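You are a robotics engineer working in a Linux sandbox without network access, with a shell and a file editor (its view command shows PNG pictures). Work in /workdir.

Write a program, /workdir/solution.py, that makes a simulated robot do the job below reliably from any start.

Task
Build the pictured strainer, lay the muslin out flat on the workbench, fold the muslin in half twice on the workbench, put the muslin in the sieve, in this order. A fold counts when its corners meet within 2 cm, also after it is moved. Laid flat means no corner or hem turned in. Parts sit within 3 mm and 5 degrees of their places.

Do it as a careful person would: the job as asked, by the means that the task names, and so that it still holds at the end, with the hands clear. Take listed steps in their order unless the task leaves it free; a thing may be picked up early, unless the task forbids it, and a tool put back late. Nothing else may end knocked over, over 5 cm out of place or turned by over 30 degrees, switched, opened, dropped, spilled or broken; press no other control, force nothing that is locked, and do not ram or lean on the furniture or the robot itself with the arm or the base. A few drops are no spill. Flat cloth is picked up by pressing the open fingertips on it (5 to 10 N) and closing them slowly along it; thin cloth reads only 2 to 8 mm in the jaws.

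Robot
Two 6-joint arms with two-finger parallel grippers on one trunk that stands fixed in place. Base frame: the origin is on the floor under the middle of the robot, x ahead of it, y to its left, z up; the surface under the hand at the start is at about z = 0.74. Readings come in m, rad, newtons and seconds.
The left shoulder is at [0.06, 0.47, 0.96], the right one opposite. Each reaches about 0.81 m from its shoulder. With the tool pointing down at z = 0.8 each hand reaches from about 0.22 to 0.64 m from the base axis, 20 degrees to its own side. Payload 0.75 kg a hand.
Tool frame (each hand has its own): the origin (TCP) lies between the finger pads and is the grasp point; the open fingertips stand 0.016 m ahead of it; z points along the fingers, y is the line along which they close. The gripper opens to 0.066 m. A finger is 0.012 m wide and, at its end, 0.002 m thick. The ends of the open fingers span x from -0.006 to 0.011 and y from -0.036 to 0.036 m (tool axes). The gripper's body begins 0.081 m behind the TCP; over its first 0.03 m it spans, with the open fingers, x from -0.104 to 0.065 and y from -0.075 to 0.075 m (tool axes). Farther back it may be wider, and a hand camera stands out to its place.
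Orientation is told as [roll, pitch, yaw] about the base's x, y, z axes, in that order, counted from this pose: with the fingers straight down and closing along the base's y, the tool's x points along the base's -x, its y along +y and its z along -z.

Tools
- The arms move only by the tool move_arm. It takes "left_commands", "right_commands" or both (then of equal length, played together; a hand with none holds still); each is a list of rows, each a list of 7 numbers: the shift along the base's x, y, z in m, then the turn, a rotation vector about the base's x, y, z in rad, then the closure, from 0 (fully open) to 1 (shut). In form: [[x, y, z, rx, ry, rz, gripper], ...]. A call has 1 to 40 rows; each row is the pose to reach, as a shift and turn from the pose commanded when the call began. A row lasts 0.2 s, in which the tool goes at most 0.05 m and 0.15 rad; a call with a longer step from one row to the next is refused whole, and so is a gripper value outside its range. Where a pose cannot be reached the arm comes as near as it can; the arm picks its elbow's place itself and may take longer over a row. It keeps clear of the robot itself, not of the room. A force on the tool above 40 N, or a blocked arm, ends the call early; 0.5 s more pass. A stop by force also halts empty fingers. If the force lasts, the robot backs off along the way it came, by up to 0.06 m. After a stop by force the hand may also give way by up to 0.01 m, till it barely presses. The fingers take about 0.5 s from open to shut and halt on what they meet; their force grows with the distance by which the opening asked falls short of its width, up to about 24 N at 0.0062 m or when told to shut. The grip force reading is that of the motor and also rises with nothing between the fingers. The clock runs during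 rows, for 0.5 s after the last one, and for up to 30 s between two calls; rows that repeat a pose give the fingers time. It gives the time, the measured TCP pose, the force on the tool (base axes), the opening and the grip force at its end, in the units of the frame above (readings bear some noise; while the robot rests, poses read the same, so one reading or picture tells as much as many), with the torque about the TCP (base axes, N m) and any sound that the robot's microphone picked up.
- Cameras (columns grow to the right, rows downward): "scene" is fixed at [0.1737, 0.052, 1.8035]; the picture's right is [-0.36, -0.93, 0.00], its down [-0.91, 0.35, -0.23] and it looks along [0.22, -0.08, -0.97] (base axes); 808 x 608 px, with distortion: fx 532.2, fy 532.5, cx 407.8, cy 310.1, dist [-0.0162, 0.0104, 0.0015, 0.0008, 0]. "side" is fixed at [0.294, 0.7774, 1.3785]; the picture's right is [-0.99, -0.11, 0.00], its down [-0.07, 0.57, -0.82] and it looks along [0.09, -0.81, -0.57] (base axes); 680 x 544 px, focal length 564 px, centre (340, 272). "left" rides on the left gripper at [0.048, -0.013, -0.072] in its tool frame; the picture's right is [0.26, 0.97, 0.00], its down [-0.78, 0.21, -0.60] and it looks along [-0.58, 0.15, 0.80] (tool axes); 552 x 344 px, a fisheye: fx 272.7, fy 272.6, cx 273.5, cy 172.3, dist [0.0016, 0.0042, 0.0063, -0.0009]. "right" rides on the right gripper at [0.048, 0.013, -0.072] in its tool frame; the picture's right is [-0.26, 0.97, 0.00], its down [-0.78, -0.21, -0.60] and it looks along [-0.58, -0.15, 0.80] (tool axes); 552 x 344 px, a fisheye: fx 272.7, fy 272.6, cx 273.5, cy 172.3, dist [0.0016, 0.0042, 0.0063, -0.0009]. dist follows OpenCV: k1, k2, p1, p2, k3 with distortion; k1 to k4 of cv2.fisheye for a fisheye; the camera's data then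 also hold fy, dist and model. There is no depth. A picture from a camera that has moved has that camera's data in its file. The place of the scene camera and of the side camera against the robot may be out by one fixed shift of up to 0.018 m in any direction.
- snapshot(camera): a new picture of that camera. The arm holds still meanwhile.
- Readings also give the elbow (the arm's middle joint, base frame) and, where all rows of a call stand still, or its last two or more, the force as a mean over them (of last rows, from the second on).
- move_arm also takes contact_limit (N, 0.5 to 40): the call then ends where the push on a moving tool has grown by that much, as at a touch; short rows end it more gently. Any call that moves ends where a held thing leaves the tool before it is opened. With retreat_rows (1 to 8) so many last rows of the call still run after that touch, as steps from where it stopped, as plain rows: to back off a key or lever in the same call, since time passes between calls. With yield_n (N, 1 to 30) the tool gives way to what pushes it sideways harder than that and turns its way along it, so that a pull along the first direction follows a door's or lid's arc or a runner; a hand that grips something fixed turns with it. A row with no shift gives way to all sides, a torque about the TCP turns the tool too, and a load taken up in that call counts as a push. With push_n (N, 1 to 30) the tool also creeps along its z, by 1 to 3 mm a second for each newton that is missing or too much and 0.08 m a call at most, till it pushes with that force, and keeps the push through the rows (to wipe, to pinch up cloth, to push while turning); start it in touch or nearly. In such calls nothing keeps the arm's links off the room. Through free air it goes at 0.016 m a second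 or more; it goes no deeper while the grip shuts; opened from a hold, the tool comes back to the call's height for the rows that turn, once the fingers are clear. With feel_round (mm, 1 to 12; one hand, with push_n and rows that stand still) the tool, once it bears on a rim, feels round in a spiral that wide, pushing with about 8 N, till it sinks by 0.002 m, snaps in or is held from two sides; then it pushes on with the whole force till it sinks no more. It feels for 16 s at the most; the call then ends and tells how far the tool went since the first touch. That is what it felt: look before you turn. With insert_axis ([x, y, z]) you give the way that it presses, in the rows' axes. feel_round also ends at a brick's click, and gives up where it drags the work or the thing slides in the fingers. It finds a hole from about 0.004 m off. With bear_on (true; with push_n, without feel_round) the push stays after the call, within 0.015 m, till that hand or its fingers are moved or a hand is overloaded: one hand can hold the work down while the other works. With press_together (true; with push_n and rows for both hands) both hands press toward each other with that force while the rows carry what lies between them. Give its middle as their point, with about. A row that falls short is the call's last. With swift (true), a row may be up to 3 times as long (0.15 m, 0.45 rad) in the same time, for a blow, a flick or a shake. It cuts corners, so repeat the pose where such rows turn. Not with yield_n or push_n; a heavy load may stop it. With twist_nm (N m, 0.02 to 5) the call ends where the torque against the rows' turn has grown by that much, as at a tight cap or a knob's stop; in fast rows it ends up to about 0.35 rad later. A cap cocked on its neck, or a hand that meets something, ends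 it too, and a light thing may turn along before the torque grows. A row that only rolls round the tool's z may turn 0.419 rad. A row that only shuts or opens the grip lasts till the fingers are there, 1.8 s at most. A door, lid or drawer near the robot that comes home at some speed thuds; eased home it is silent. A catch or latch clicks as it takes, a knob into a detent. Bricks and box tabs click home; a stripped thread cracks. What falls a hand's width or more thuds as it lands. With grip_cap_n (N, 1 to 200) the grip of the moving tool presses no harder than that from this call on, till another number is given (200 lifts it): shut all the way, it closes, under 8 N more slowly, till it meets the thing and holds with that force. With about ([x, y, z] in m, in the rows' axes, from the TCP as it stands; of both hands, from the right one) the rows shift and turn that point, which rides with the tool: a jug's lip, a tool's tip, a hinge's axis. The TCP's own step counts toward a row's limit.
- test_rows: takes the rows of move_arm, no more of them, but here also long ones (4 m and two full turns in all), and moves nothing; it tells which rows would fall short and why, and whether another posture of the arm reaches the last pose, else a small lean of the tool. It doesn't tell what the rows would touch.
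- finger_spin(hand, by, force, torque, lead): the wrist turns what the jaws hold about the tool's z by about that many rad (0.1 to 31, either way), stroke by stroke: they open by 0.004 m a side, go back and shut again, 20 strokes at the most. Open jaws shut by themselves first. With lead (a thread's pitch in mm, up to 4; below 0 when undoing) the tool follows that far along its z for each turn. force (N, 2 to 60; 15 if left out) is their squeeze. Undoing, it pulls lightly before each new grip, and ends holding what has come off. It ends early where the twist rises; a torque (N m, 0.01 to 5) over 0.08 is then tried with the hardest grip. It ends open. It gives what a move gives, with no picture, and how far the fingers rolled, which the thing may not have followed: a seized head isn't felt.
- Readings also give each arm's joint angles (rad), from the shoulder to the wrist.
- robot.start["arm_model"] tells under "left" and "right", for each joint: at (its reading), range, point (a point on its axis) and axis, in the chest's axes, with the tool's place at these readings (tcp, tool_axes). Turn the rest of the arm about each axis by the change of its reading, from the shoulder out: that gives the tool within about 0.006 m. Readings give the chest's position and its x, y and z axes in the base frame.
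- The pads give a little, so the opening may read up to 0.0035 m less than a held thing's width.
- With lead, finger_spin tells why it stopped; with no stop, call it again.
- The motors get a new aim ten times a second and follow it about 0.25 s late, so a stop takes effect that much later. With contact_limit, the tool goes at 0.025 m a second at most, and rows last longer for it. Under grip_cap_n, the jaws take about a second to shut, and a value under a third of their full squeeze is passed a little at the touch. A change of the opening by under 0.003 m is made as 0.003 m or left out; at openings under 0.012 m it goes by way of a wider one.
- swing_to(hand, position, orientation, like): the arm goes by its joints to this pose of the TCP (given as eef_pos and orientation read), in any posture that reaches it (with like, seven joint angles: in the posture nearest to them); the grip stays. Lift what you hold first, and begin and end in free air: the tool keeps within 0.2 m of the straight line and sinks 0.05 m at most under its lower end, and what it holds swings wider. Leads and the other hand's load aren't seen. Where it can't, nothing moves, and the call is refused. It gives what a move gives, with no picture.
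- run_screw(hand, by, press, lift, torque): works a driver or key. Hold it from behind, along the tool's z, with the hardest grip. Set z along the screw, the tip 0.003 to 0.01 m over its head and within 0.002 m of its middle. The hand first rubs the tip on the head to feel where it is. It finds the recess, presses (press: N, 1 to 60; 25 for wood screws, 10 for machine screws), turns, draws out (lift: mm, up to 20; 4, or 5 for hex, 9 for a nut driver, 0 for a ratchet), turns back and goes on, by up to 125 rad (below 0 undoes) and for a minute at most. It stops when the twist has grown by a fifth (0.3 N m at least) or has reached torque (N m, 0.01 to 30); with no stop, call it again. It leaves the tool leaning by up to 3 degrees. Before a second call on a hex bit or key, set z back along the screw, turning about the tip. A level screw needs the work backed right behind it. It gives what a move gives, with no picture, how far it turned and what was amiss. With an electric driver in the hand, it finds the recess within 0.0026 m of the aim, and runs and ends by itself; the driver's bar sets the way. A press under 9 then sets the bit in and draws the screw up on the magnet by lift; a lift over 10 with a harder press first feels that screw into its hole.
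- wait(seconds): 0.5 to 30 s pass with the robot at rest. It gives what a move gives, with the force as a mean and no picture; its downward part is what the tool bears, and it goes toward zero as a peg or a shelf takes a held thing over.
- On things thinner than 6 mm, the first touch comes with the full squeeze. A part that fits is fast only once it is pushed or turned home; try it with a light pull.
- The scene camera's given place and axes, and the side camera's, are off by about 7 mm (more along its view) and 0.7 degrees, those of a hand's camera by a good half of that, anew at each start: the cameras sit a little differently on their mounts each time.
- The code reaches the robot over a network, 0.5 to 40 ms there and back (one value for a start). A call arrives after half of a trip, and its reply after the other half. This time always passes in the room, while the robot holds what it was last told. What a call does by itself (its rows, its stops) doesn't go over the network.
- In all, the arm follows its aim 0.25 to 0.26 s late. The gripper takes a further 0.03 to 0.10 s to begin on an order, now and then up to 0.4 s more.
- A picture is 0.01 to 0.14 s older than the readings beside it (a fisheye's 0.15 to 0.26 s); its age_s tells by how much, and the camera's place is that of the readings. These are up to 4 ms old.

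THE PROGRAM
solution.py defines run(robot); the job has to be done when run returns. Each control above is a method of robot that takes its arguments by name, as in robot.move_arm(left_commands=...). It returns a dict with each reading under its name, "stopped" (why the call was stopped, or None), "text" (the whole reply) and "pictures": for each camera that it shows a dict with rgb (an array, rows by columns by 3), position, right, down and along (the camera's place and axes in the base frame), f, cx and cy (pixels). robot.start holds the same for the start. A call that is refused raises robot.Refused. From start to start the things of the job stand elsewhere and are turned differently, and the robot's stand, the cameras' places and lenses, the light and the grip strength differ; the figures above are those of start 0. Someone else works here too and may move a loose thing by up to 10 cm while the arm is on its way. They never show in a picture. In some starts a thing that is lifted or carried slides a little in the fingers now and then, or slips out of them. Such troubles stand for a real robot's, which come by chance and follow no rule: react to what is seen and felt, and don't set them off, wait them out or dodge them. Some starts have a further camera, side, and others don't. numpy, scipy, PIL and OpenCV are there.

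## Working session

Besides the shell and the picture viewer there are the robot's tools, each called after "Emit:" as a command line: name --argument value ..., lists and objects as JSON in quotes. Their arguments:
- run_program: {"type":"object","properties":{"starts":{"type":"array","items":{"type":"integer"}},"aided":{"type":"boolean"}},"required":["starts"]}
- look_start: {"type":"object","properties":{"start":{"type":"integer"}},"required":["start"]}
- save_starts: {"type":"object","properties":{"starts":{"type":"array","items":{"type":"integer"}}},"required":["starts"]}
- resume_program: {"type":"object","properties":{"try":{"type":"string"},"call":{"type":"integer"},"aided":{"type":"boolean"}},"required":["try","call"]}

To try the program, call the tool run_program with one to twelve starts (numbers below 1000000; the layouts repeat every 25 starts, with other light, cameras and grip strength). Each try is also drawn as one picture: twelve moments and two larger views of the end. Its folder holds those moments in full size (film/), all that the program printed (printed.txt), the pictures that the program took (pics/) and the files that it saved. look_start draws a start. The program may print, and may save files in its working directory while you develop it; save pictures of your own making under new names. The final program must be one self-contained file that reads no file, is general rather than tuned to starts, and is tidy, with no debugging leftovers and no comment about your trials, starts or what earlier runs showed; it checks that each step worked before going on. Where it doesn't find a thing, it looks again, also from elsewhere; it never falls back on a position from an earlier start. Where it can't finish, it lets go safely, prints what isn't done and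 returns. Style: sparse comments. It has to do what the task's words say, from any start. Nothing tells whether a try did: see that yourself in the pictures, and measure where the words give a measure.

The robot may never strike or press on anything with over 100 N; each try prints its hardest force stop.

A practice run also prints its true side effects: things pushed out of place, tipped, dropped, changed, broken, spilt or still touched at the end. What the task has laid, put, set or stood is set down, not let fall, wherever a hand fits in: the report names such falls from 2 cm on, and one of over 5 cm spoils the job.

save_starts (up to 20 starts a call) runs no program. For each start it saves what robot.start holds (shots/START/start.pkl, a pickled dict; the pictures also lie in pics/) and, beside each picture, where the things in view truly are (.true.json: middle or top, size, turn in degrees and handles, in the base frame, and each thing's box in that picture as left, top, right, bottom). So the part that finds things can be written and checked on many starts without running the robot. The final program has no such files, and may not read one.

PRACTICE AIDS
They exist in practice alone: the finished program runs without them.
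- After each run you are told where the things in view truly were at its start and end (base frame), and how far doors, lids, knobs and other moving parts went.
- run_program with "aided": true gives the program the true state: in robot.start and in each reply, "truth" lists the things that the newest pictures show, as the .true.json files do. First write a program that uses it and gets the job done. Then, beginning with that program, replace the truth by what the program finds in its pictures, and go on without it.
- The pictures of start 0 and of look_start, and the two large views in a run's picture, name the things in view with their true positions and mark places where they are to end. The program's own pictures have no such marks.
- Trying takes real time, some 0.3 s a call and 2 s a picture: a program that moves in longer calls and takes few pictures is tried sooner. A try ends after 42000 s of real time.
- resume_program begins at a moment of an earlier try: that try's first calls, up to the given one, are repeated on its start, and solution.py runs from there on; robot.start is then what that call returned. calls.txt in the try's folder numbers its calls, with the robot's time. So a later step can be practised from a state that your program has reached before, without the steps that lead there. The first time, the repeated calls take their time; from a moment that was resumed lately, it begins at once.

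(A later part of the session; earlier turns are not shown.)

```bash
cd /workdir && wc -l src/*.py && cat mk.sh
```

```text
   299 src/arm.py
    62 src/arm0.py
   159 src/base.py
   383 src/build.py
   124 src/calib.py
   110 src/cloth.py
   107 src/dev.py
   177 src/edges.py
    34 src/exp1.py
    33 src/exp10.py
    16 src/exp11.py
    67 src/exp12.py
    31 src/exp13.py
    25 src/exp14.py
    68 src/exp15.py
    85 src/exp16.py
     5 src/exp17.py
    24 src/exp2.py
    18 src/exp3.py
    16 src/exp4.py
    13 src/exp5.py
    20 src/exp6.py
     9 src/exp7.py
    67 src/exp8.py
    37 src/exp9.py
   314 src/fold.py
   192 src/fold_old.py
    54 src/job.py
   191 src/parts.py
   155 src/reach.py
  2895 total
#!/bin/bash
cd /workdir; cat src/base.py src/edges.py src/arm.py src/reach.py src/parts.py src/calib.py $(ls src/cloth.py 2>/dev/null) src/job.py $(ls src/build.py src/fold.py 2>/dev/null) "$@" > solution.py; python3 -m py_compile solution.py
```

```bash
cd /workdir && cat src/base.py src/arm.py src/reach.py
```

```text
import re

import cv2
import numpy as np
from scipy import ndimage, optimize
from scipy.spatial.transform import Rotation

BENCH = 0.74
TIP = 0.016
GAPE = 0.066
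UP = np.array([0.0, 0.0, 1.0])
DOWN = np.diag([-1.0, 1.0, -1.0])


class Failure(Exception):
    pass


def unit(v):
    v = np.asarray(v, float)
    return v / np.maximum(np.linalg.norm(v, axis=-1, keepdims=True), 1e-12)


def norm(v):
    return np.linalg.norm(v, axis=-1)


def rot(v):
    return Rotation.from_rotvec(v).as_matrix()


def rotvec(R):
    return Rotation.from_matrix(R).as_rotvec()


def rotz(a):
    return rot([0.0, 0.0, a])


def wrap(a, period=2 * np.pi):
    return (a + period / 2) % period - period / 2


def heading(v):
    return np.arctan2(v[1], v[0])


def toward(a):
    return np.array([np.cos(a), np.sin(a)])


def at(xy, z):
    xy = np.asarray(xy, float)
    return np.concatenate([xy[..., :2], np.broadcast_to(z, xy.shape[:-1])[..., None]], -1)


def frame(R, p):
    T = np.eye(4)
    T[:3, :3], T[:3, 3] = R, p
    return T


def apply(T, points):
    return np.asarray(points, float) @ T[:3, :3].T + T[:3, 3]


inv = np.linalg.inv


class View:
    """A picture with its lens and its camera's pose."""

    def __init__(self, data):
        self.rgb = np.ascontiguousarray(data['rgb'])
        self.h, self.w = self.rgb.shape[:2]
        axes = np.array([data['right'], data['down'], data['along']], float).T
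        self.pose = frame(Rotation.from_matrix(axes).as_matrix(), data['position'])
        self.f = np.array([data['f'], data.get('fy', data['f'])], float)
        self.c = np.array([data['cx'], data['cy']], float)
        self.fisheye = data.get('model') == 'fisheye'
        self.dist = np.asarray(data.get('dist', np.zeros(5)), float)

    @property
    def eye(self):
        return self.pose[:3, 3]

    def _bend(self, xy):
        k1, k2, p1, p2, k3 = self.dist
        x, y = xy[..., 0], xy[..., 1]
        r2 = np.minimum(x * x + y * y, 2.0)
        g = 1 + r2 * (k1 + r2 * (k2 + r2 * k3))
        return np.stack([x * g + 2 * p1 * x * y + p2 * (r2 + 2 * x * x),
                         y * g + p1 * (r2 + 2 * y * y) + 2 * p2 * x * y], -1)

    def _gain(self, angle):
        a, k = angle * angle, self.dist
        return 1 + a * (k[0] + a * (k[1] + a * (k[2] + a * k[3])))

    def lens(self, q):
        if self.fisheye:
            r = np.maximum(np.hypot(q[..., 0], q[..., 1]), 1e-9)
            angle = np.minimum(np.arctan2(r, q[..., 2]), 1.6)
            xy = q[..., :2] * (angle * self._gain(angle) / r)[..., None]
        else:
            xy = self._bend(q[..., :2] / np.maximum(q[..., 2:], 1e-3))
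        return xy * self.f + self.c

    def project(self, points):
        return self.lens((np.asarray(points, float) - self.eye) @ self.pose[:3, :3])

    def rays(self, pixels):
        seen = (np.asarray(pixels, float) - self.c) / self.f
        if self.fisheye:
            r = np.maximum(norm(seen), 1e-9)
            angle = r
            for _ in range(6):
                angle = r / self._gain(angle)
            q = np.concatenate([seen * (np.sin(angle) / r)[..., None], np.cos(angle)[..., None]], -1)
        else:
            xy = seen
            for _ in range(6):
                xy = xy + seen - self._bend(xy)
            q = unit(at(xy, 1.0))
        return q @ self.pose[:3, :3].T

    def ground(self, pixels, z):
        d = self.rays(pixels)
        return self.eye + d * ((z - self.eye[2]) / np.minimum(d[..., 2], -1e-3))[..., None]

    def inside(self, pixels, margin=2):
        u, v = pixels[..., 0], pixels[..., 1]
        return (u > margin) & (v > margin) & (u < self.w - 1 - margin) & (v < self.h - 1 - margin)


def sample(image, pixels, border=cv2.BORDER_REPLICATE):
    """Bilinear values of an image at a 2-d array of pixels."""
    pixels = np.asarray(pixels, np.float32)
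    return cv2.remap(image, pixels, None, cv2.INTER_LINEAR, borderMode=border)


class Plan:
    """A raster over a level plane; rows run along -x and columns along -y."""

    def __init__(self, low, high, step):
        self.high, self.step = np.asarray(high, float), step
        self.shape = tuple(np.round((self.high - low) / step).astype(int))

    def world(self, cells):
        return self.high - np.asarray(cells, float)[..., ::-1] * self.step

    def cell(self, xy):
        return ((self.high - np.asarray(xy, float)[..., :2]) / self.step)[..., ::-1]

    def grid(self):
        return self.world(np.stack(np.meshgrid(np.arange(self.shape[1]), np.arange(self.shape[0])), -1))

    def draw(self, view, z, image=None):
        image = view.rgb if image is None else image
        return sample(image, view.project(at(self.grid(), z)), cv2.BORDER_CONSTANT)


HAND = 0.2
UPPER, FORE, KINK = np.hypot(0.06, 0.3), 0.3, np.arctan2(0.06, 0.3)
LOW = np.array([-2.9, -1.7, 0.45, -2.9, -1.7, -2.9])
HIGH = np.array([2.9, 1.19, 2.95, 2.9, 2.1, 2.9])
STICTION = np.array([3.0, 18.0, 7.0, 1.0, 4.0, 3.5]) * 1e-3
STIFFNESS = np.array([60.0, 150.0, 330.0, 30.0, 60.0, 30.0])
PAD = np.array([0.0025, 0.0, 0.0])


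def spin(axis, a):
    c, s = np.cos(a), np.sin(a)
    return np.array([[c, 0, s], [0, 1, 0], [-s, 0, c]] if axis == 1 else [[c, -s, 0], [s, c, 0], [0, 0, 1]])


def between(A, B, t):
    return frame(rot(t * rotvec(B[:3, :3] @ A[:3, :3].T)) @ A[:3, :3], A[:3, 3] + t * (B[:3, 3] - A[:3, 3]))


def apart(A, B):
    return norm(B[:3, 3] - A[:3, 3]), norm(rotvec(B[:3, :3] @ A[:3, :3].T))


def shifted(T, d):
    return frame(T[:3, :3], T[:3, 3] + d)


class Arm:
    """One arm's kinematics and state. Poses are those of the pads' middle, with the joints' errors taken out."""

    def __init__(self, name, start):
        self.name, self.side = name, 1 if name == 'left' else -1
        self.shoulder = np.array(start['arm_model'][name]['point'][1]) + start['chest position']
        self.errors = np.zeros(6)
        self.read(start)
        self.aim, self.synced = self.told, False
        self.bias, self.stiction, self.drag = np.array([0, 0.005, 0.002, 0, 0.001, 0]), STICTION.copy(), np.zeros(6)
        self.grip = float(np.clip(1 - self.width / GAPE, 0, 1))
        self.mount = self.nominal = inv(self.pose) @ View(start['pictures'][name]).pose

    def read(self, reply):
        n, s = self.name, -self.side
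        self.told = told = frame(Rotation.from_euler('xyz', reply[n + '_orientation']).as_matrix() @ DOWN, reply[n + '_eef_pos'])
        joints = np.array(reply[n + '_joint angles'])[[0, 1, 3, 4, 5, 6]] * [s, 1, 1, s, 1, s]
        self.q = self.ik(shifted(told, told[:3, :3] @ PAD), joints)
        if np.abs(self.q - joints).max() > 0.02:
            self.q = joints
        self.force = np.array(reply[n + '_force'])
        self.width = reply[n + '_width']

    def chain(self, q):
        """Shoulder, elbow and wrist points, and the tool's pose."""
        R = spin(2, q[0]) @ spin(1, q[1])
        elbow = self.shoulder + R @ [0.06, 0.0, 0.3]
        R = R @ spin(1, q[2])
        wrist = elbow + FORE * R[:, 2]
        R = R @ spin(2, q[3]) @ spin(1, q[4]) @ spin(2, q[5])
        return np.array([self.shoulder, elbow, wrist]), frame(R, wrist + R @ (PAD + [0, 0, HAND]))

    def fk(self, q):
        return self.chain(q)[1]

    def ik(self, T, near=None):
        near = np.zeros(6) if near is None else near
        w = apply(T, -PAD - [0, 0, HAND]) - self.shoulder
        bend = np.arccos(np.clip((w @ w - UPPER ** 2 - FORE ** 2) / (2 * UPPER * FORE), -1, 1))
        lift = np.arctan2(np.hypot(w[0], w[1]), w[2]) - np.arctan2(FORE * np.sin(bend), UPPER + FORE * np.cos(bend))
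        M = (spin(2, heading(w)) @ spin(1, lift + bend)).T @ T[:3, :3]
        pitch, roll = np.arccos(np.clip(M[2, 2], -1, 1)), np.arctan2(M[1, 2], M[0, 2])
        if abs(wrap(roll - near[3])) > np.pi / 2:
            pitch, roll = -pitch, roll + np.pi
        roll = near[3] + wrap(roll - near[3])
        twist = heading(((spin(2, roll) @ spin(1, pitch)).T @ M)[:, 0])
        return np.array([heading(w), lift - KINK, bend + KINK, roll, pitch, near[5] + wrap(twist - near[5])])

    def reaches(self, T, margin=0.0):
        q = self.ik(T) - self.errors
        return bool(np.all(q > LOW + margin) and np.all(q < HIGH - margin) and (q[4] > 0.3 or abs(np.sin(q[3]) * np.sin(q[4])) < 0.04))

    def awkward(self, R, p):
        """A cost for each of many poses: infinite out of range, and growing as the wrist straightens out of the arm's plane."""
        w = p - R @ (PAD + [0, 0, HAND]) - self.shoulder
        bend = np.arccos(np.clip((norm(w) ** 2 - UPPER ** 2 - FORE ** 2) / (2 * UPPER * FORE), -1, 1))
        lift = np.arctan2(norm(w[:, :2]), w[:, 2]) - np.arctan2(FORE * np.sin(bend), UPPER + FORE * np.cos(bend))
        out = at(unit(w[:, :2]), 0.0)
        forearm = np.sin(lift + bend)[:, None] * out + np.cos(lift + bend)[:, None] * UP
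        across = np.cross(UP, out)
        aside, under, along = (np.sum(R[:, :, 2] * axis, -1) for axis in (across, np.cross(across, forearm), forearm))
        pitch, roll = np.arccos(np.clip(along, -1, 1)), np.abs(np.arctan2(aside, under))
        fine = (lift - KINK - self.errors[1] < HIGH[1]) & (pitch < HIGH[4] - 0.1) & (((pitch > 0.38) & (roll < 1.45)) | (np.abs(aside) < 0.012))
        return np.where(fine, np.maximum(0.6 - pitch, 0) + 0.3 * np.maximum(roll - 0.8, 0), np.inf)

    @property
    def pose(self):
        return self.fk(self.q + self.errors)

    @property
    def p(self):
        return self.pose[:3, 3]

    @property
    def tip(self):
        return apply(self.pose, [0, 0, TIP])

    def sag(self, q):
        """How far the command must lead the joints against gravity."""
        joints, T = self.chain(q)
        out = np.hypot(*(np.vstack([joints, T[:3, 3]]) - self.shoulder)[:, :2].T)
        hand = 0.65 * out[2] + 0.35 * out[3]
        return -np.array([0, 0.032 * out[1] + 0.013 * out[2] + 0.04 * hand, 0.006 * out[2] + 0.018 * hand - 0.024 * out[1], 0, 0, 0])

    def strain(self, q, force):
        """How far the command must lead the joints for the hand to push with a force."""
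        torque = np.array([(self.fk(q + d) - self.fk(q))[:3, 3] @ force for d in np.eye(6) * 1e-6]) / 1e-6
        return torque / STIFFNESS

    def guess_aim(self, stuck):
        """After a stop or a row that fell short, the commanded pose can only be guessed from the joints."""
        C = self.fk(self.q + self.sag(self.q) + self.bias + stuck * self.stiction * self.drag)
        self.aim, self.synced = shifted(C, -C[:3, :3] @ PAD), False

    def commands(self, poses, forces=None):
        """What to command so that the hand passes through these poses; also the joints' last goals and directions."""
        q, drag, out = self.q, np.zeros(6), []
        lead = self.ik(shifted(self.aim, self.aim[:3, :3] @ PAD), q) - q - self.sag(q) - self.bias
        lead = np.clip(lead, -self.stiction, self.stiction)
        for k, T in enumerate(poses):
            goal = self.ik(T, q + self.errors) - self.errors
            moving = np.abs(goal - q) > 0.001
            drag, q = np.where(moving, np.sign(goal - q), drag), np.where(moving, goal, q)
            c = q + self.sag(q) + self.bias + np.where(drag == 0, lead, self.stiction * drag)
            C = self.fk(c if forces is None else c + self.strain(q, forces[k]))
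            out.append(shifted(C, -C[:3, :3] @ PAD))
        return out, q, drag

    def learn(self, start, goal, drag, gain):
        """Updates the friction model from where the joints came to rest in free air."""
        miss = gain * np.clip(goal - self.q, -0.6 * STICTION - 0.002, 0.6 * STICTION + 0.002) * (drag != 0)
        turned = (drag * self.drag < 0) * np.where(np.abs(goal - start) < 0.06, 0.5, 0.3)
        self.stiction = np.clip(self.stiction + turned * drag * miss, 0.4 * STICTION, 1.7 * STICTION)
        self.bias = np.clip(self.bias + (1 - turned) * miss, -0.01 - STICTION, 0.01 + STICTION)

    def bearing(self, p):
        return heading(np.asarray(p)[:2] - self.shoulder[:2])

    def hold(self, tip, yaw=None, lean=0.0, most=1.3):
        """Pose with the fingertips at a point and the closing line level, leaning out no more than the reach needs."""
        yaw = self.bearing(tip) if yaw is None else yaw
        out = 1.0 if abs(wrap(yaw - self.bearing(tip))) <= np.pi / 2 else -1.0
        for a in np.arange(lean, max(most, lean) + 0.001, 0.03):
            R = spin(2, yaw) @ spin(1, -out * a) @ DOWN
            T = frame(R, tip - TIP * R[:, 2])
            if self.reaches(T):
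                break
        return T

    def body(self, q):
        """Balls that cover the arm and hand: middles and radii."""
        joints, T = self.chain(q)
        t = np.linspace(0, 1, 7)[:, None]
        hand = [[0, 0, 0], [0, 0, -0.05], [0, 0, -0.1], [0, 0, -0.15], [-0.08, 0, -0.1], [0.05, 0, -0.085],
                [0, 0.055, -0.1], [0, -0.055, -0.1]]
        balls = np.vstack([joints[0] + t * (joints[1] - joints[0]), joints[1] + t * (joints[2] - joints[1]), apply(T, hand)])
        return balls, np.array([0.06] * 7 + [0.045] * 7 + [0.02, 0.04, 0.055, 0.05, 0.04, 0.025, 0.03, 0.03])

    def hides(self, eye, points, q=None):
        """Which points the arm hides from an eye."""
        balls, radii = self.body(self.q + self.errors if q is None else q)
        ray = np.asarray(points) - eye
        t = np.clip((balls - eye) @ ray.T / np.sum(ray * ray, -1), 0, 1)
        return np.any(norm(eye + t[..., None] * ray - balls[:, None]) < radii[:, None], 0)


class Rig:
    """Moves the arms and takes pictures."""

    def __init__(self, robot):
        self.robot = robot
        self.left, self.right = self.arms = Arm('left', robot.start), Arm('right', robot.start)
        self.scene_pose, self.halted = None, False

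    def other(self, arm):
        return self.left if arm is self.right else self.right

    def take(self, reply):
        for arm in self.arms:
            arm.read(reply)
        return reply

    def play(self, plans, grips=None, forces=None, gain=0.8, **options):
        """Plays one pose a row for each arm in plans; grips and forces give its closures and pushes by row."""
        grips, forces = grips or {}, forces or {}
        aims = {arm: arm.commands(poses, forces.get(arm)) for arm, poses in plans.items()}
        starts = {arm: arm.q for arm in plans}
        reply = self.send({arm: list(zip(aims[arm][0], grips.get(arm, [arm.grip] * len(plans[arm])))) for arm in plans}, **options)
        for arm, (_, goal, drag) in aims.items():
            free = gain and arm not in forces and not self.halted
            if free and arm.synced:
                arm.learn(starts[arm], goal, drag, gain)
            arm.drag = np.where(drag == 0, arm.drag, drag)
            if free and not arm.synced and np.all(drag[:3] != 0):
                arm.guess_aim(1.0)
        return reply

    def send(self, rows, dogged=False, swift=False):
        """Commands rows of pose and closure. It goes on after a row that falls short, and when dogged after a stop too."""
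        done, count, mishaps = 0, len(next(iter(rows.values()))), 0
        while done < count:
            part, owners = {arm: [(arm.aim, arm.grip)] for arm in rows}, []
            for i in range(done, count):
                steps = [apart(part[arm][-1][0], rows[arm][i][0]) for arm in rows]
                n = int(np.ceil(max(max(d / 0.049, w / 0.147, 1e-3) for d, w in steps) / (3 if swift else 1)))
                if len(owners) + n > 40:
                    break
                for arm, way in part.items():
                    way += [(between(way[-1][0], rows[arm][i][0], j / n), rows[arm][i][1]) for j in range(1, n + 1)]
                owners += [i] * n
            commands = {arm.name + '_commands': [[*map(float, (T - arm.aim)[:3, 3]), *map(float, rotvec(T[:3, :3] @ arm.aim[:3, :3].T)),
                                                  float(grip)] for T, grip in way[1:]] for arm, way in part.items()}
            reply = self.take(self.robot.move_arm(**commands, **({'swift': True} if swift else {})))
            short = [arm for arm in rows if arm.name + ' hand out of reach' in reply['text']]
            self.halted = bool(reply['stopped'] or short)
            row = self.halted and re.search(r'row (\d+)', reply['stopped'] or reply['text'].split('out of reach')[1])
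            last = min(int(row[1]), len(owners)) if row else len(owners)
            for arm, way in part.items():
                arm.aim, arm.grip = way[last]
                if reply['stopped'] or arm in short:
                    arm.guess_aim(0.0 if reply['stopped'] else 0.5)
            done, mishaps = owners[last - 1] + 1, mishaps + self.halted
            if mishaps > 8 or (reply['stopped'] and not dogged):
                break
        return reply

    def swing(self, arm, T):
        """Goes to a pose by an absolute command, so that the commanded pose is known again."""
        aim = arm.commands([T])[0][0]
        q = arm.ik(T) * [-arm.side, 1, 1, -arm.side, 1, -arm.side]
        angles = Rotation.from_matrix(aim[:3, :3] @ DOWN).as_euler('xyz')
        self.take(self.robot.swing_to(hand=arm.name, position=aim[:3, 3].tolist(), orientation=angles.tolist(),
                                      like=np.insert(q, 2, 0.0).tolist()))
        arm.aim, arm.synced = aim, True

    def press(self, goals, newtons, rows=3):
        """Pushes straight down with hands that bear on something at about these poses."""
        forces = -UP * np.linspace(0, newtons, rows + 1)[1:, None]
        return self.play({arm: [T] * rows for arm, T in goals.items()}, forces={arm: forces for arm in goals})

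    def move(self, paths, step=0.04, grip=None, rest=0, **options):
        """Leads each arm in paths through its poses; the arms pass them together and ease into the last."""
        paths = {arm: [arm.pose, *poses] for arm, poses in paths.items()}
        count = len(next(iter(paths.values())))
        spans = [max(max(d / step, w / max(0.125, 3 * step - 0.02), 1e-6) for d, w in (apart(*p[i:i + 2]) for p in paths.values()))
                 for i in range(count - 1)]
        marks = np.r_[0, np.cumsum(spans)]
        ease = [e for e in (0.5, 0.12) if e < 0.7 * marks[-1] and e * step > 0.002]
        top = marks[-1] - (ease[0] if ease else 0)
        times = [*np.linspace(0, top, int(np.ceil(top)) + 1)[1:], *(marks[-1] - np.array([*ease[1:], 0] if ease else []))]
        times += [marks[-1]] * rest
        index = np.clip(np.searchsorted(marks, times) - 1, 0, count - 2)
        plans = {arm: [between(p[i], p[i + 1], (t - marks[i]) / spans[i]) for i, t in zip(index, times)]
                 for arm, p in paths.items()}
        return self.play(plans, None if grip is None else {arm: [grip] * len(times) for arm in plans}, **options)

    def go(self, arm, *poses, **options):
        return self.move({arm: poses}, **options)

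    def ease_down(self, arm, goal):
        """Comes down to a pose so that every joint arrives turning as it would on the further way down."""
        q = arm.ik(goal, arm.q)
        turn = arm.ik(shifted(goal, -0.012 * UP), q) - q
        turn += np.where(turn < -1e-4, -0.007, 0.007)
        return self.play({arm: [arm.fk(q - turn * t) for t in (1, 1, 1, 0.8, 0.6, 0.4, 0.25, 0.13, 0.05, 0)]}, gain=0.55)

    def settle(self, goals, within=0.001, tries=3):
        """Corrects what is left between the hands and their goals."""
        for _ in range(tries):
            off = {arm: [T] for arm, T in goals.items() if apart(arm.pose, T)[0] > within or apart(arm.pose, T)[1] > 12 * within}
            if not off:
                break
            self.move(off)

    def jaws(self, widths, rows=1, **options):
        """Opens or shuts hands to these widths, evenly over so many rows."""
        ramps = {arm: np.linspace(arm.grip, np.clip(1 - w / GAPE, 0, 1), rows + 1)[1:] for arm, w in widths.items()}
        return self.send({arm: [(arm.aim, g) for g in ramp] for arm, ramp in ramps.items()}, **options)

    def wait(self, seconds):
        return self.take(self.robot.wait(seconds=seconds))

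    def look(self, arm=None):
        """A picture from a hand's camera or the scene camera, with the camera's calibrated pose."""
        name = arm.name if arm else 'scene'
        view = View(self.robot.snapshot(camera=name)['pictures'][name])
        if arm:
            view.pose = arm.pose @ arm.mount
        elif self.scene_pose is not None:
            view.pose = self.scene_pose
        return view


# The hand as boxes in the tool's frame: fingers, knuckles, rail, both camera mounts and wrist.
HAND_BOXES = np.array([[[-0.011, -0.024, -0.025], [0.011, 0.024, -0.005]], [[-0.022, -0.05, -0.081], [0.022, 0.05, -0.03]],
                       [[-0.037, -0.075, -0.115], [0.037, 0.075, -0.081]], [[0.0, -0.028, -0.1], [0.066, 0.028, -0.06]],
                       [[-0.108, -0.03, -0.14], [0.0, 0.03, -0.078]], [[-0.04, -0.045, -0.24], [0.04, 0.045, -0.115]]])
HAND_CORNERS = np.array([[box[i, 0], box[j, 1], box[k, 2]] for box in HAND_BOXES for i in (0, 1) for j in (0, 1) for k in (0, 1)])


def tilted(yaw, tilt):
    """Orientations with the fingers turned by yaw about the vertical and then swung out by the level vector tilt."""
    yaw, tilt = np.atleast_1d(yaw), np.atleast_2d(tilt)
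    return rot(at(tilt[:, ::-1] * [1, -1], 0.0)) @ rot(yaw[:, None] * UP) @ DOWN


def yaw_and_tilt(T):
    tilt = unit(T[:2, 2]) * np.arccos(np.clip(-T[2, 2], -1, 1))
    return heading(DOWN @ tilted(0.0, tilt)[0].T @ -T[:3, 0]), tilt


def tip_of(T):
    return apply(T, [0, 0, TIP])


def span_at(height):
    """How far out from the shoulder the wrist gets at a height above it."""
    steep = HIGH[1] + KINK - 0.02
    drop = UPPER * np.cos(steep) - height
    hanging = UPPER * np.sin(steep) + np.sqrt(np.maximum(FORE ** 2 - drop ** 2, 0))
    return np.where(drop > 0.04, hanging, np.sqrt(np.maximum(0.596 ** 2 - height ** 2, 0)))


def gap_to(T, points):
    local = apply(inv(T), points[norm(points - T[:3, 3]) < 0.3])[:, None]
    beyond = np.maximum(HAND_BOXES[:, 0] - local, local - HAND_BOXES[:, 1])
    return (norm(np.maximum(beyond, 0)) + np.minimum(beyond.max(-1), 0)).min(initial=1.0)


def clearance(T, points):
    """How far a hand stays from the bench, from the robot's own stand and from some points."""
    x, _, z = apply(T, HAND_CORNERS[8:]).T
    return min(gap_to(T, points), z.min() - BENCH + 0.004, np.maximum(x - 0.172, z - 0.89).min())


def forearms_gap(arms, poses):
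    lines = [np.linspace(*arm.chain(arm.ik(T))[0][1:], 9) for arm, T in zip(arms, poses)]
    return min(gap_to(poses[0], lines[1]) - 0.04, gap_to(poses[1], lines[0]) - 0.04, norm(lines[0][:, None] - lines[1]).min() - 0.08)


def hand_gaps(first, second):
    """For all pairs of two hands' poses, the widest gap that a plane between them leaves."""
    line = second[0, :3, 3] - first[0, :3, 3]
    if norm(line[:2]) > 0.4:
        return np.ones((len(first), len(second)))
    turn, rise = (a.ravel() for a in np.meshgrid(heading(line) + np.arange(-0.9, 1, 0.3), np.arange(-0.9, 1, 0.225)))
    normals = at((toward(turn) * np.cos(rise)).T, np.sin(rise))
    a, b = (np.float32((HAND_CORNERS @ T[:, :3, :3].transpose(0, 2, 1) + T[:, None, :3, 3]) @ normals.T) for T in (first, second))
    return (b.min(1)[None] - a.max(1)[:, None]).max(-1)


class Wish:
    """A place for the fingertips with the yaw and tilt that would suit best; level keeps the closing line level."""

    def __init__(self, tip, yaw, tilt, level=False, last=None, turns=(-1.2, 1.2), flip=False):
        self.tip, self.yaw, self.tilt = tip, yaw, np.asarray(tilt, float)
        self.level, self.last, self.turns, self.flip = level, last, turns, flip


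class Hands:
    """Leads the fingertips along paths, turning and leaning the hands as reach and obstacles demand."""

    def __init__(self, rig, obstacles):
        self.rig, self.obstacles = rig, obstacles

    def options(self, arm, wish):
        """Poses for a wish with their costs and shortfalls, the cheapest first."""
        bearing, tilt = arm.bearing(wish.tip), wish.tilt
        yaw = np.clip(wish.yaw, bearing - 2.75, bearing + 2.75)
        step = 0.1 if wish.level else 0.2
        yaws = yaw + step * np.arange(round(wish.turns[0] / step), round(wish.turns[1] / step) + 1)
        yaws = np.r_[yaws, [bearing] * int(yaws[0] < bearing < yaws[-1]), *[yaws + a for a in (-np.pi, np.pi) if wish.flip]]
        yaws = yaws[np.abs(yaws - bearing) < 2.8]
        if wish.level:
            yaws, leans = (g.ravel() for g in np.meshgrid(yaws, np.arange(-0.95, 0.96, 0.05)))
            tilts = toward(yaws).T * leans[:, None]
        else:
            tilts = [lean * toward(bearing + np.arange(-1.2, 1.21, 0.2)).T for lean in np.arange(0.1, 1.7, 0.1)]
            tilts += [tilt + r * toward(np.arange(8) * np.pi / 4).T for r in (0.1, 0.25)]
            tilts = np.vstack([tilt, [0, 0], *tilts] + ([wish.last[1]] if wish.last else []))
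            yaws, tilts = np.repeat(yaws, len(tilts)), np.tile(tilts, (len(yaws), 1))
        R = tilted(yaws, tilts)
        pads = wish.tip - TIP * R[:, :, 2] + 0.005 * np.abs(R[:, 2, :1]) * UP
        wrist = pads - R @ (PAD + [0, 0, HAND]) - arm.shoulder
        short = np.maximum(norm(wrist[:, :2]) - np.minimum(span_at(wrist[:, 2] - 0.035 * wish.level), span_at(wrist[:, 2]) - 0.012 * wish.level), 0)
        pads -= short[:, None] * at(unit(wrist[:, :2]), 0.0)
        cost = np.abs(wrap(yaws - yaw, np.pi)) + 0.6 * (np.abs(yaws - yaw) > np.pi / 2) + norm(tilts - tilt) + 100 * short + arm.awkward(R, pads)
        if wish.last:
            cost += 0.5 * np.abs(yaws - wish.last[0]) + 0.7 * norm(tilts - wish.last[1])
        best = np.argsort(cost)[:400]
        poses = np.tile(np.eye(4), (len(best), 1, 1))
        poses[:, :3, :3], poses[:, :3, 3] = R[best], pads[best]
        return cost[best], poses, short[best]

    def stances(self, wishes, strict=False):
        """Poses for one or both hands that keep clear of things and of each other."""
        arms = self.rig.arms
        costs, poses, shorts = zip(*(self.options(arm, wishes[arm]) if arm in wishes else (np.zeros(1), arm.pose[None], np.zeros(1)) for arm in arms))
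        gaps = hand_gaps(*poses)
        total, rooms = costs[0][:, None] + costs[1] + 200 * np.maximum(0.014 - gaps, 0), {}
        while True:
            pair = np.unravel_index(np.argmin(total), total.shape)
            chosen = [poses[0][pair[0]], poses[1][pair[1]]]
            if not np.isfinite(total[pair]):
                raise Failure('a place is out of reach')
            fresh = [k for k, arm in enumerate(arms) if arm in wishes and (arm, pair[k]) not in rooms]
            for k in fresh:
                room = rooms[arms[k], pair[k]] = clearance(chosen[k], self.obstacles)
                cost = 40 * max(0.012 - room, 0) + 300 * max(-room, 0) + 3 * (room <= 0) if arms[k].reaches(chosen[k]) else np.inf
                (total.T if k else total)[pair[k]] += cost
            if not fresh:
                if pair in rooms or len(rooms) > 900:
                    break
                rooms[pair] = forearms_gap(arms, chosen)
                total[pair] += 200 * max(0.012 - rooms[pair], 0)
        self.cost = total[pair]
        self.why = gaps[pair], [(shorts[k][pair[k]], rooms.get((arm, pair[k]))) for k, arm in enumerate(arms)]
        if strict and (gaps[pair] < 0.007 or any(shorts[k][pair[k]] > 0.003 or rooms.get((arm, pair[k]), 1) < 0.001 for k, arm in enumerate(arms))):
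            raise Failure('a place is out of reach')
        return {arm: T for arm, T in zip(arms, chosen) if arm in wishes}

    def route(self, routes, starts=None):
        """Each route lists places for the fingertips and ends in a pose; gives poses in which the hands turn evenly on the way."""
        starts = starts or {arm: arm.pose for arm in routes}
        places = {arm: np.array([tip_of(starts[arm]), *way, tip_of(T)]) for arm, (way, T) in routes.items()}
        marks = np.r_[0, np.cumsum(np.max([norm(np.diff(p, axis=0)) for p in places.values()], 0) + 1e-6)]
        times = np.concatenate([np.linspace(a, b, int(np.ceil((b - a) / 0.04)) + 1)[1:] for a, b in zip(marks, marks[1:])])[:-1]

        def attitude(arm, T):
            yaw, tilt = yaw_and_tilt(T)
            return np.r_[arm.bearing(T[:3, 3]) + wrap(yaw - arm.bearing(T[:3, 3])), tilt]

        ends = {arm: (attitude(arm, starts[arm]), attitude(arm, T)) for arm, (_, T) in routes.items()}
        paths = {arm: [starts[arm]] for arm in routes}
        for t in times:
            share, wishes = np.clip(1.4 * t / marks[-1] - 0.15, 0, 1), {}
            for arm, (first, final) in ends.items():
                now, last = first + share * (final - first), attitude(arm, paths[arm][-1])
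                tip = np.array([np.interp(t, marks, c) for c in places[arm].T])
                wishes[arm] = Wish(tip, now[0], now[1:], last=(last[0], last[1:]))
            for arm, T in self.stances(wishes).items():
                paths[arm].append(T)
        return {arm: [*path[1:], routes[arm][1]] for arm, path in paths.items()}

    def travel(self, routes, step=0.04, **options):
        return self.rig.move(self.route(routes), step, **options)
```

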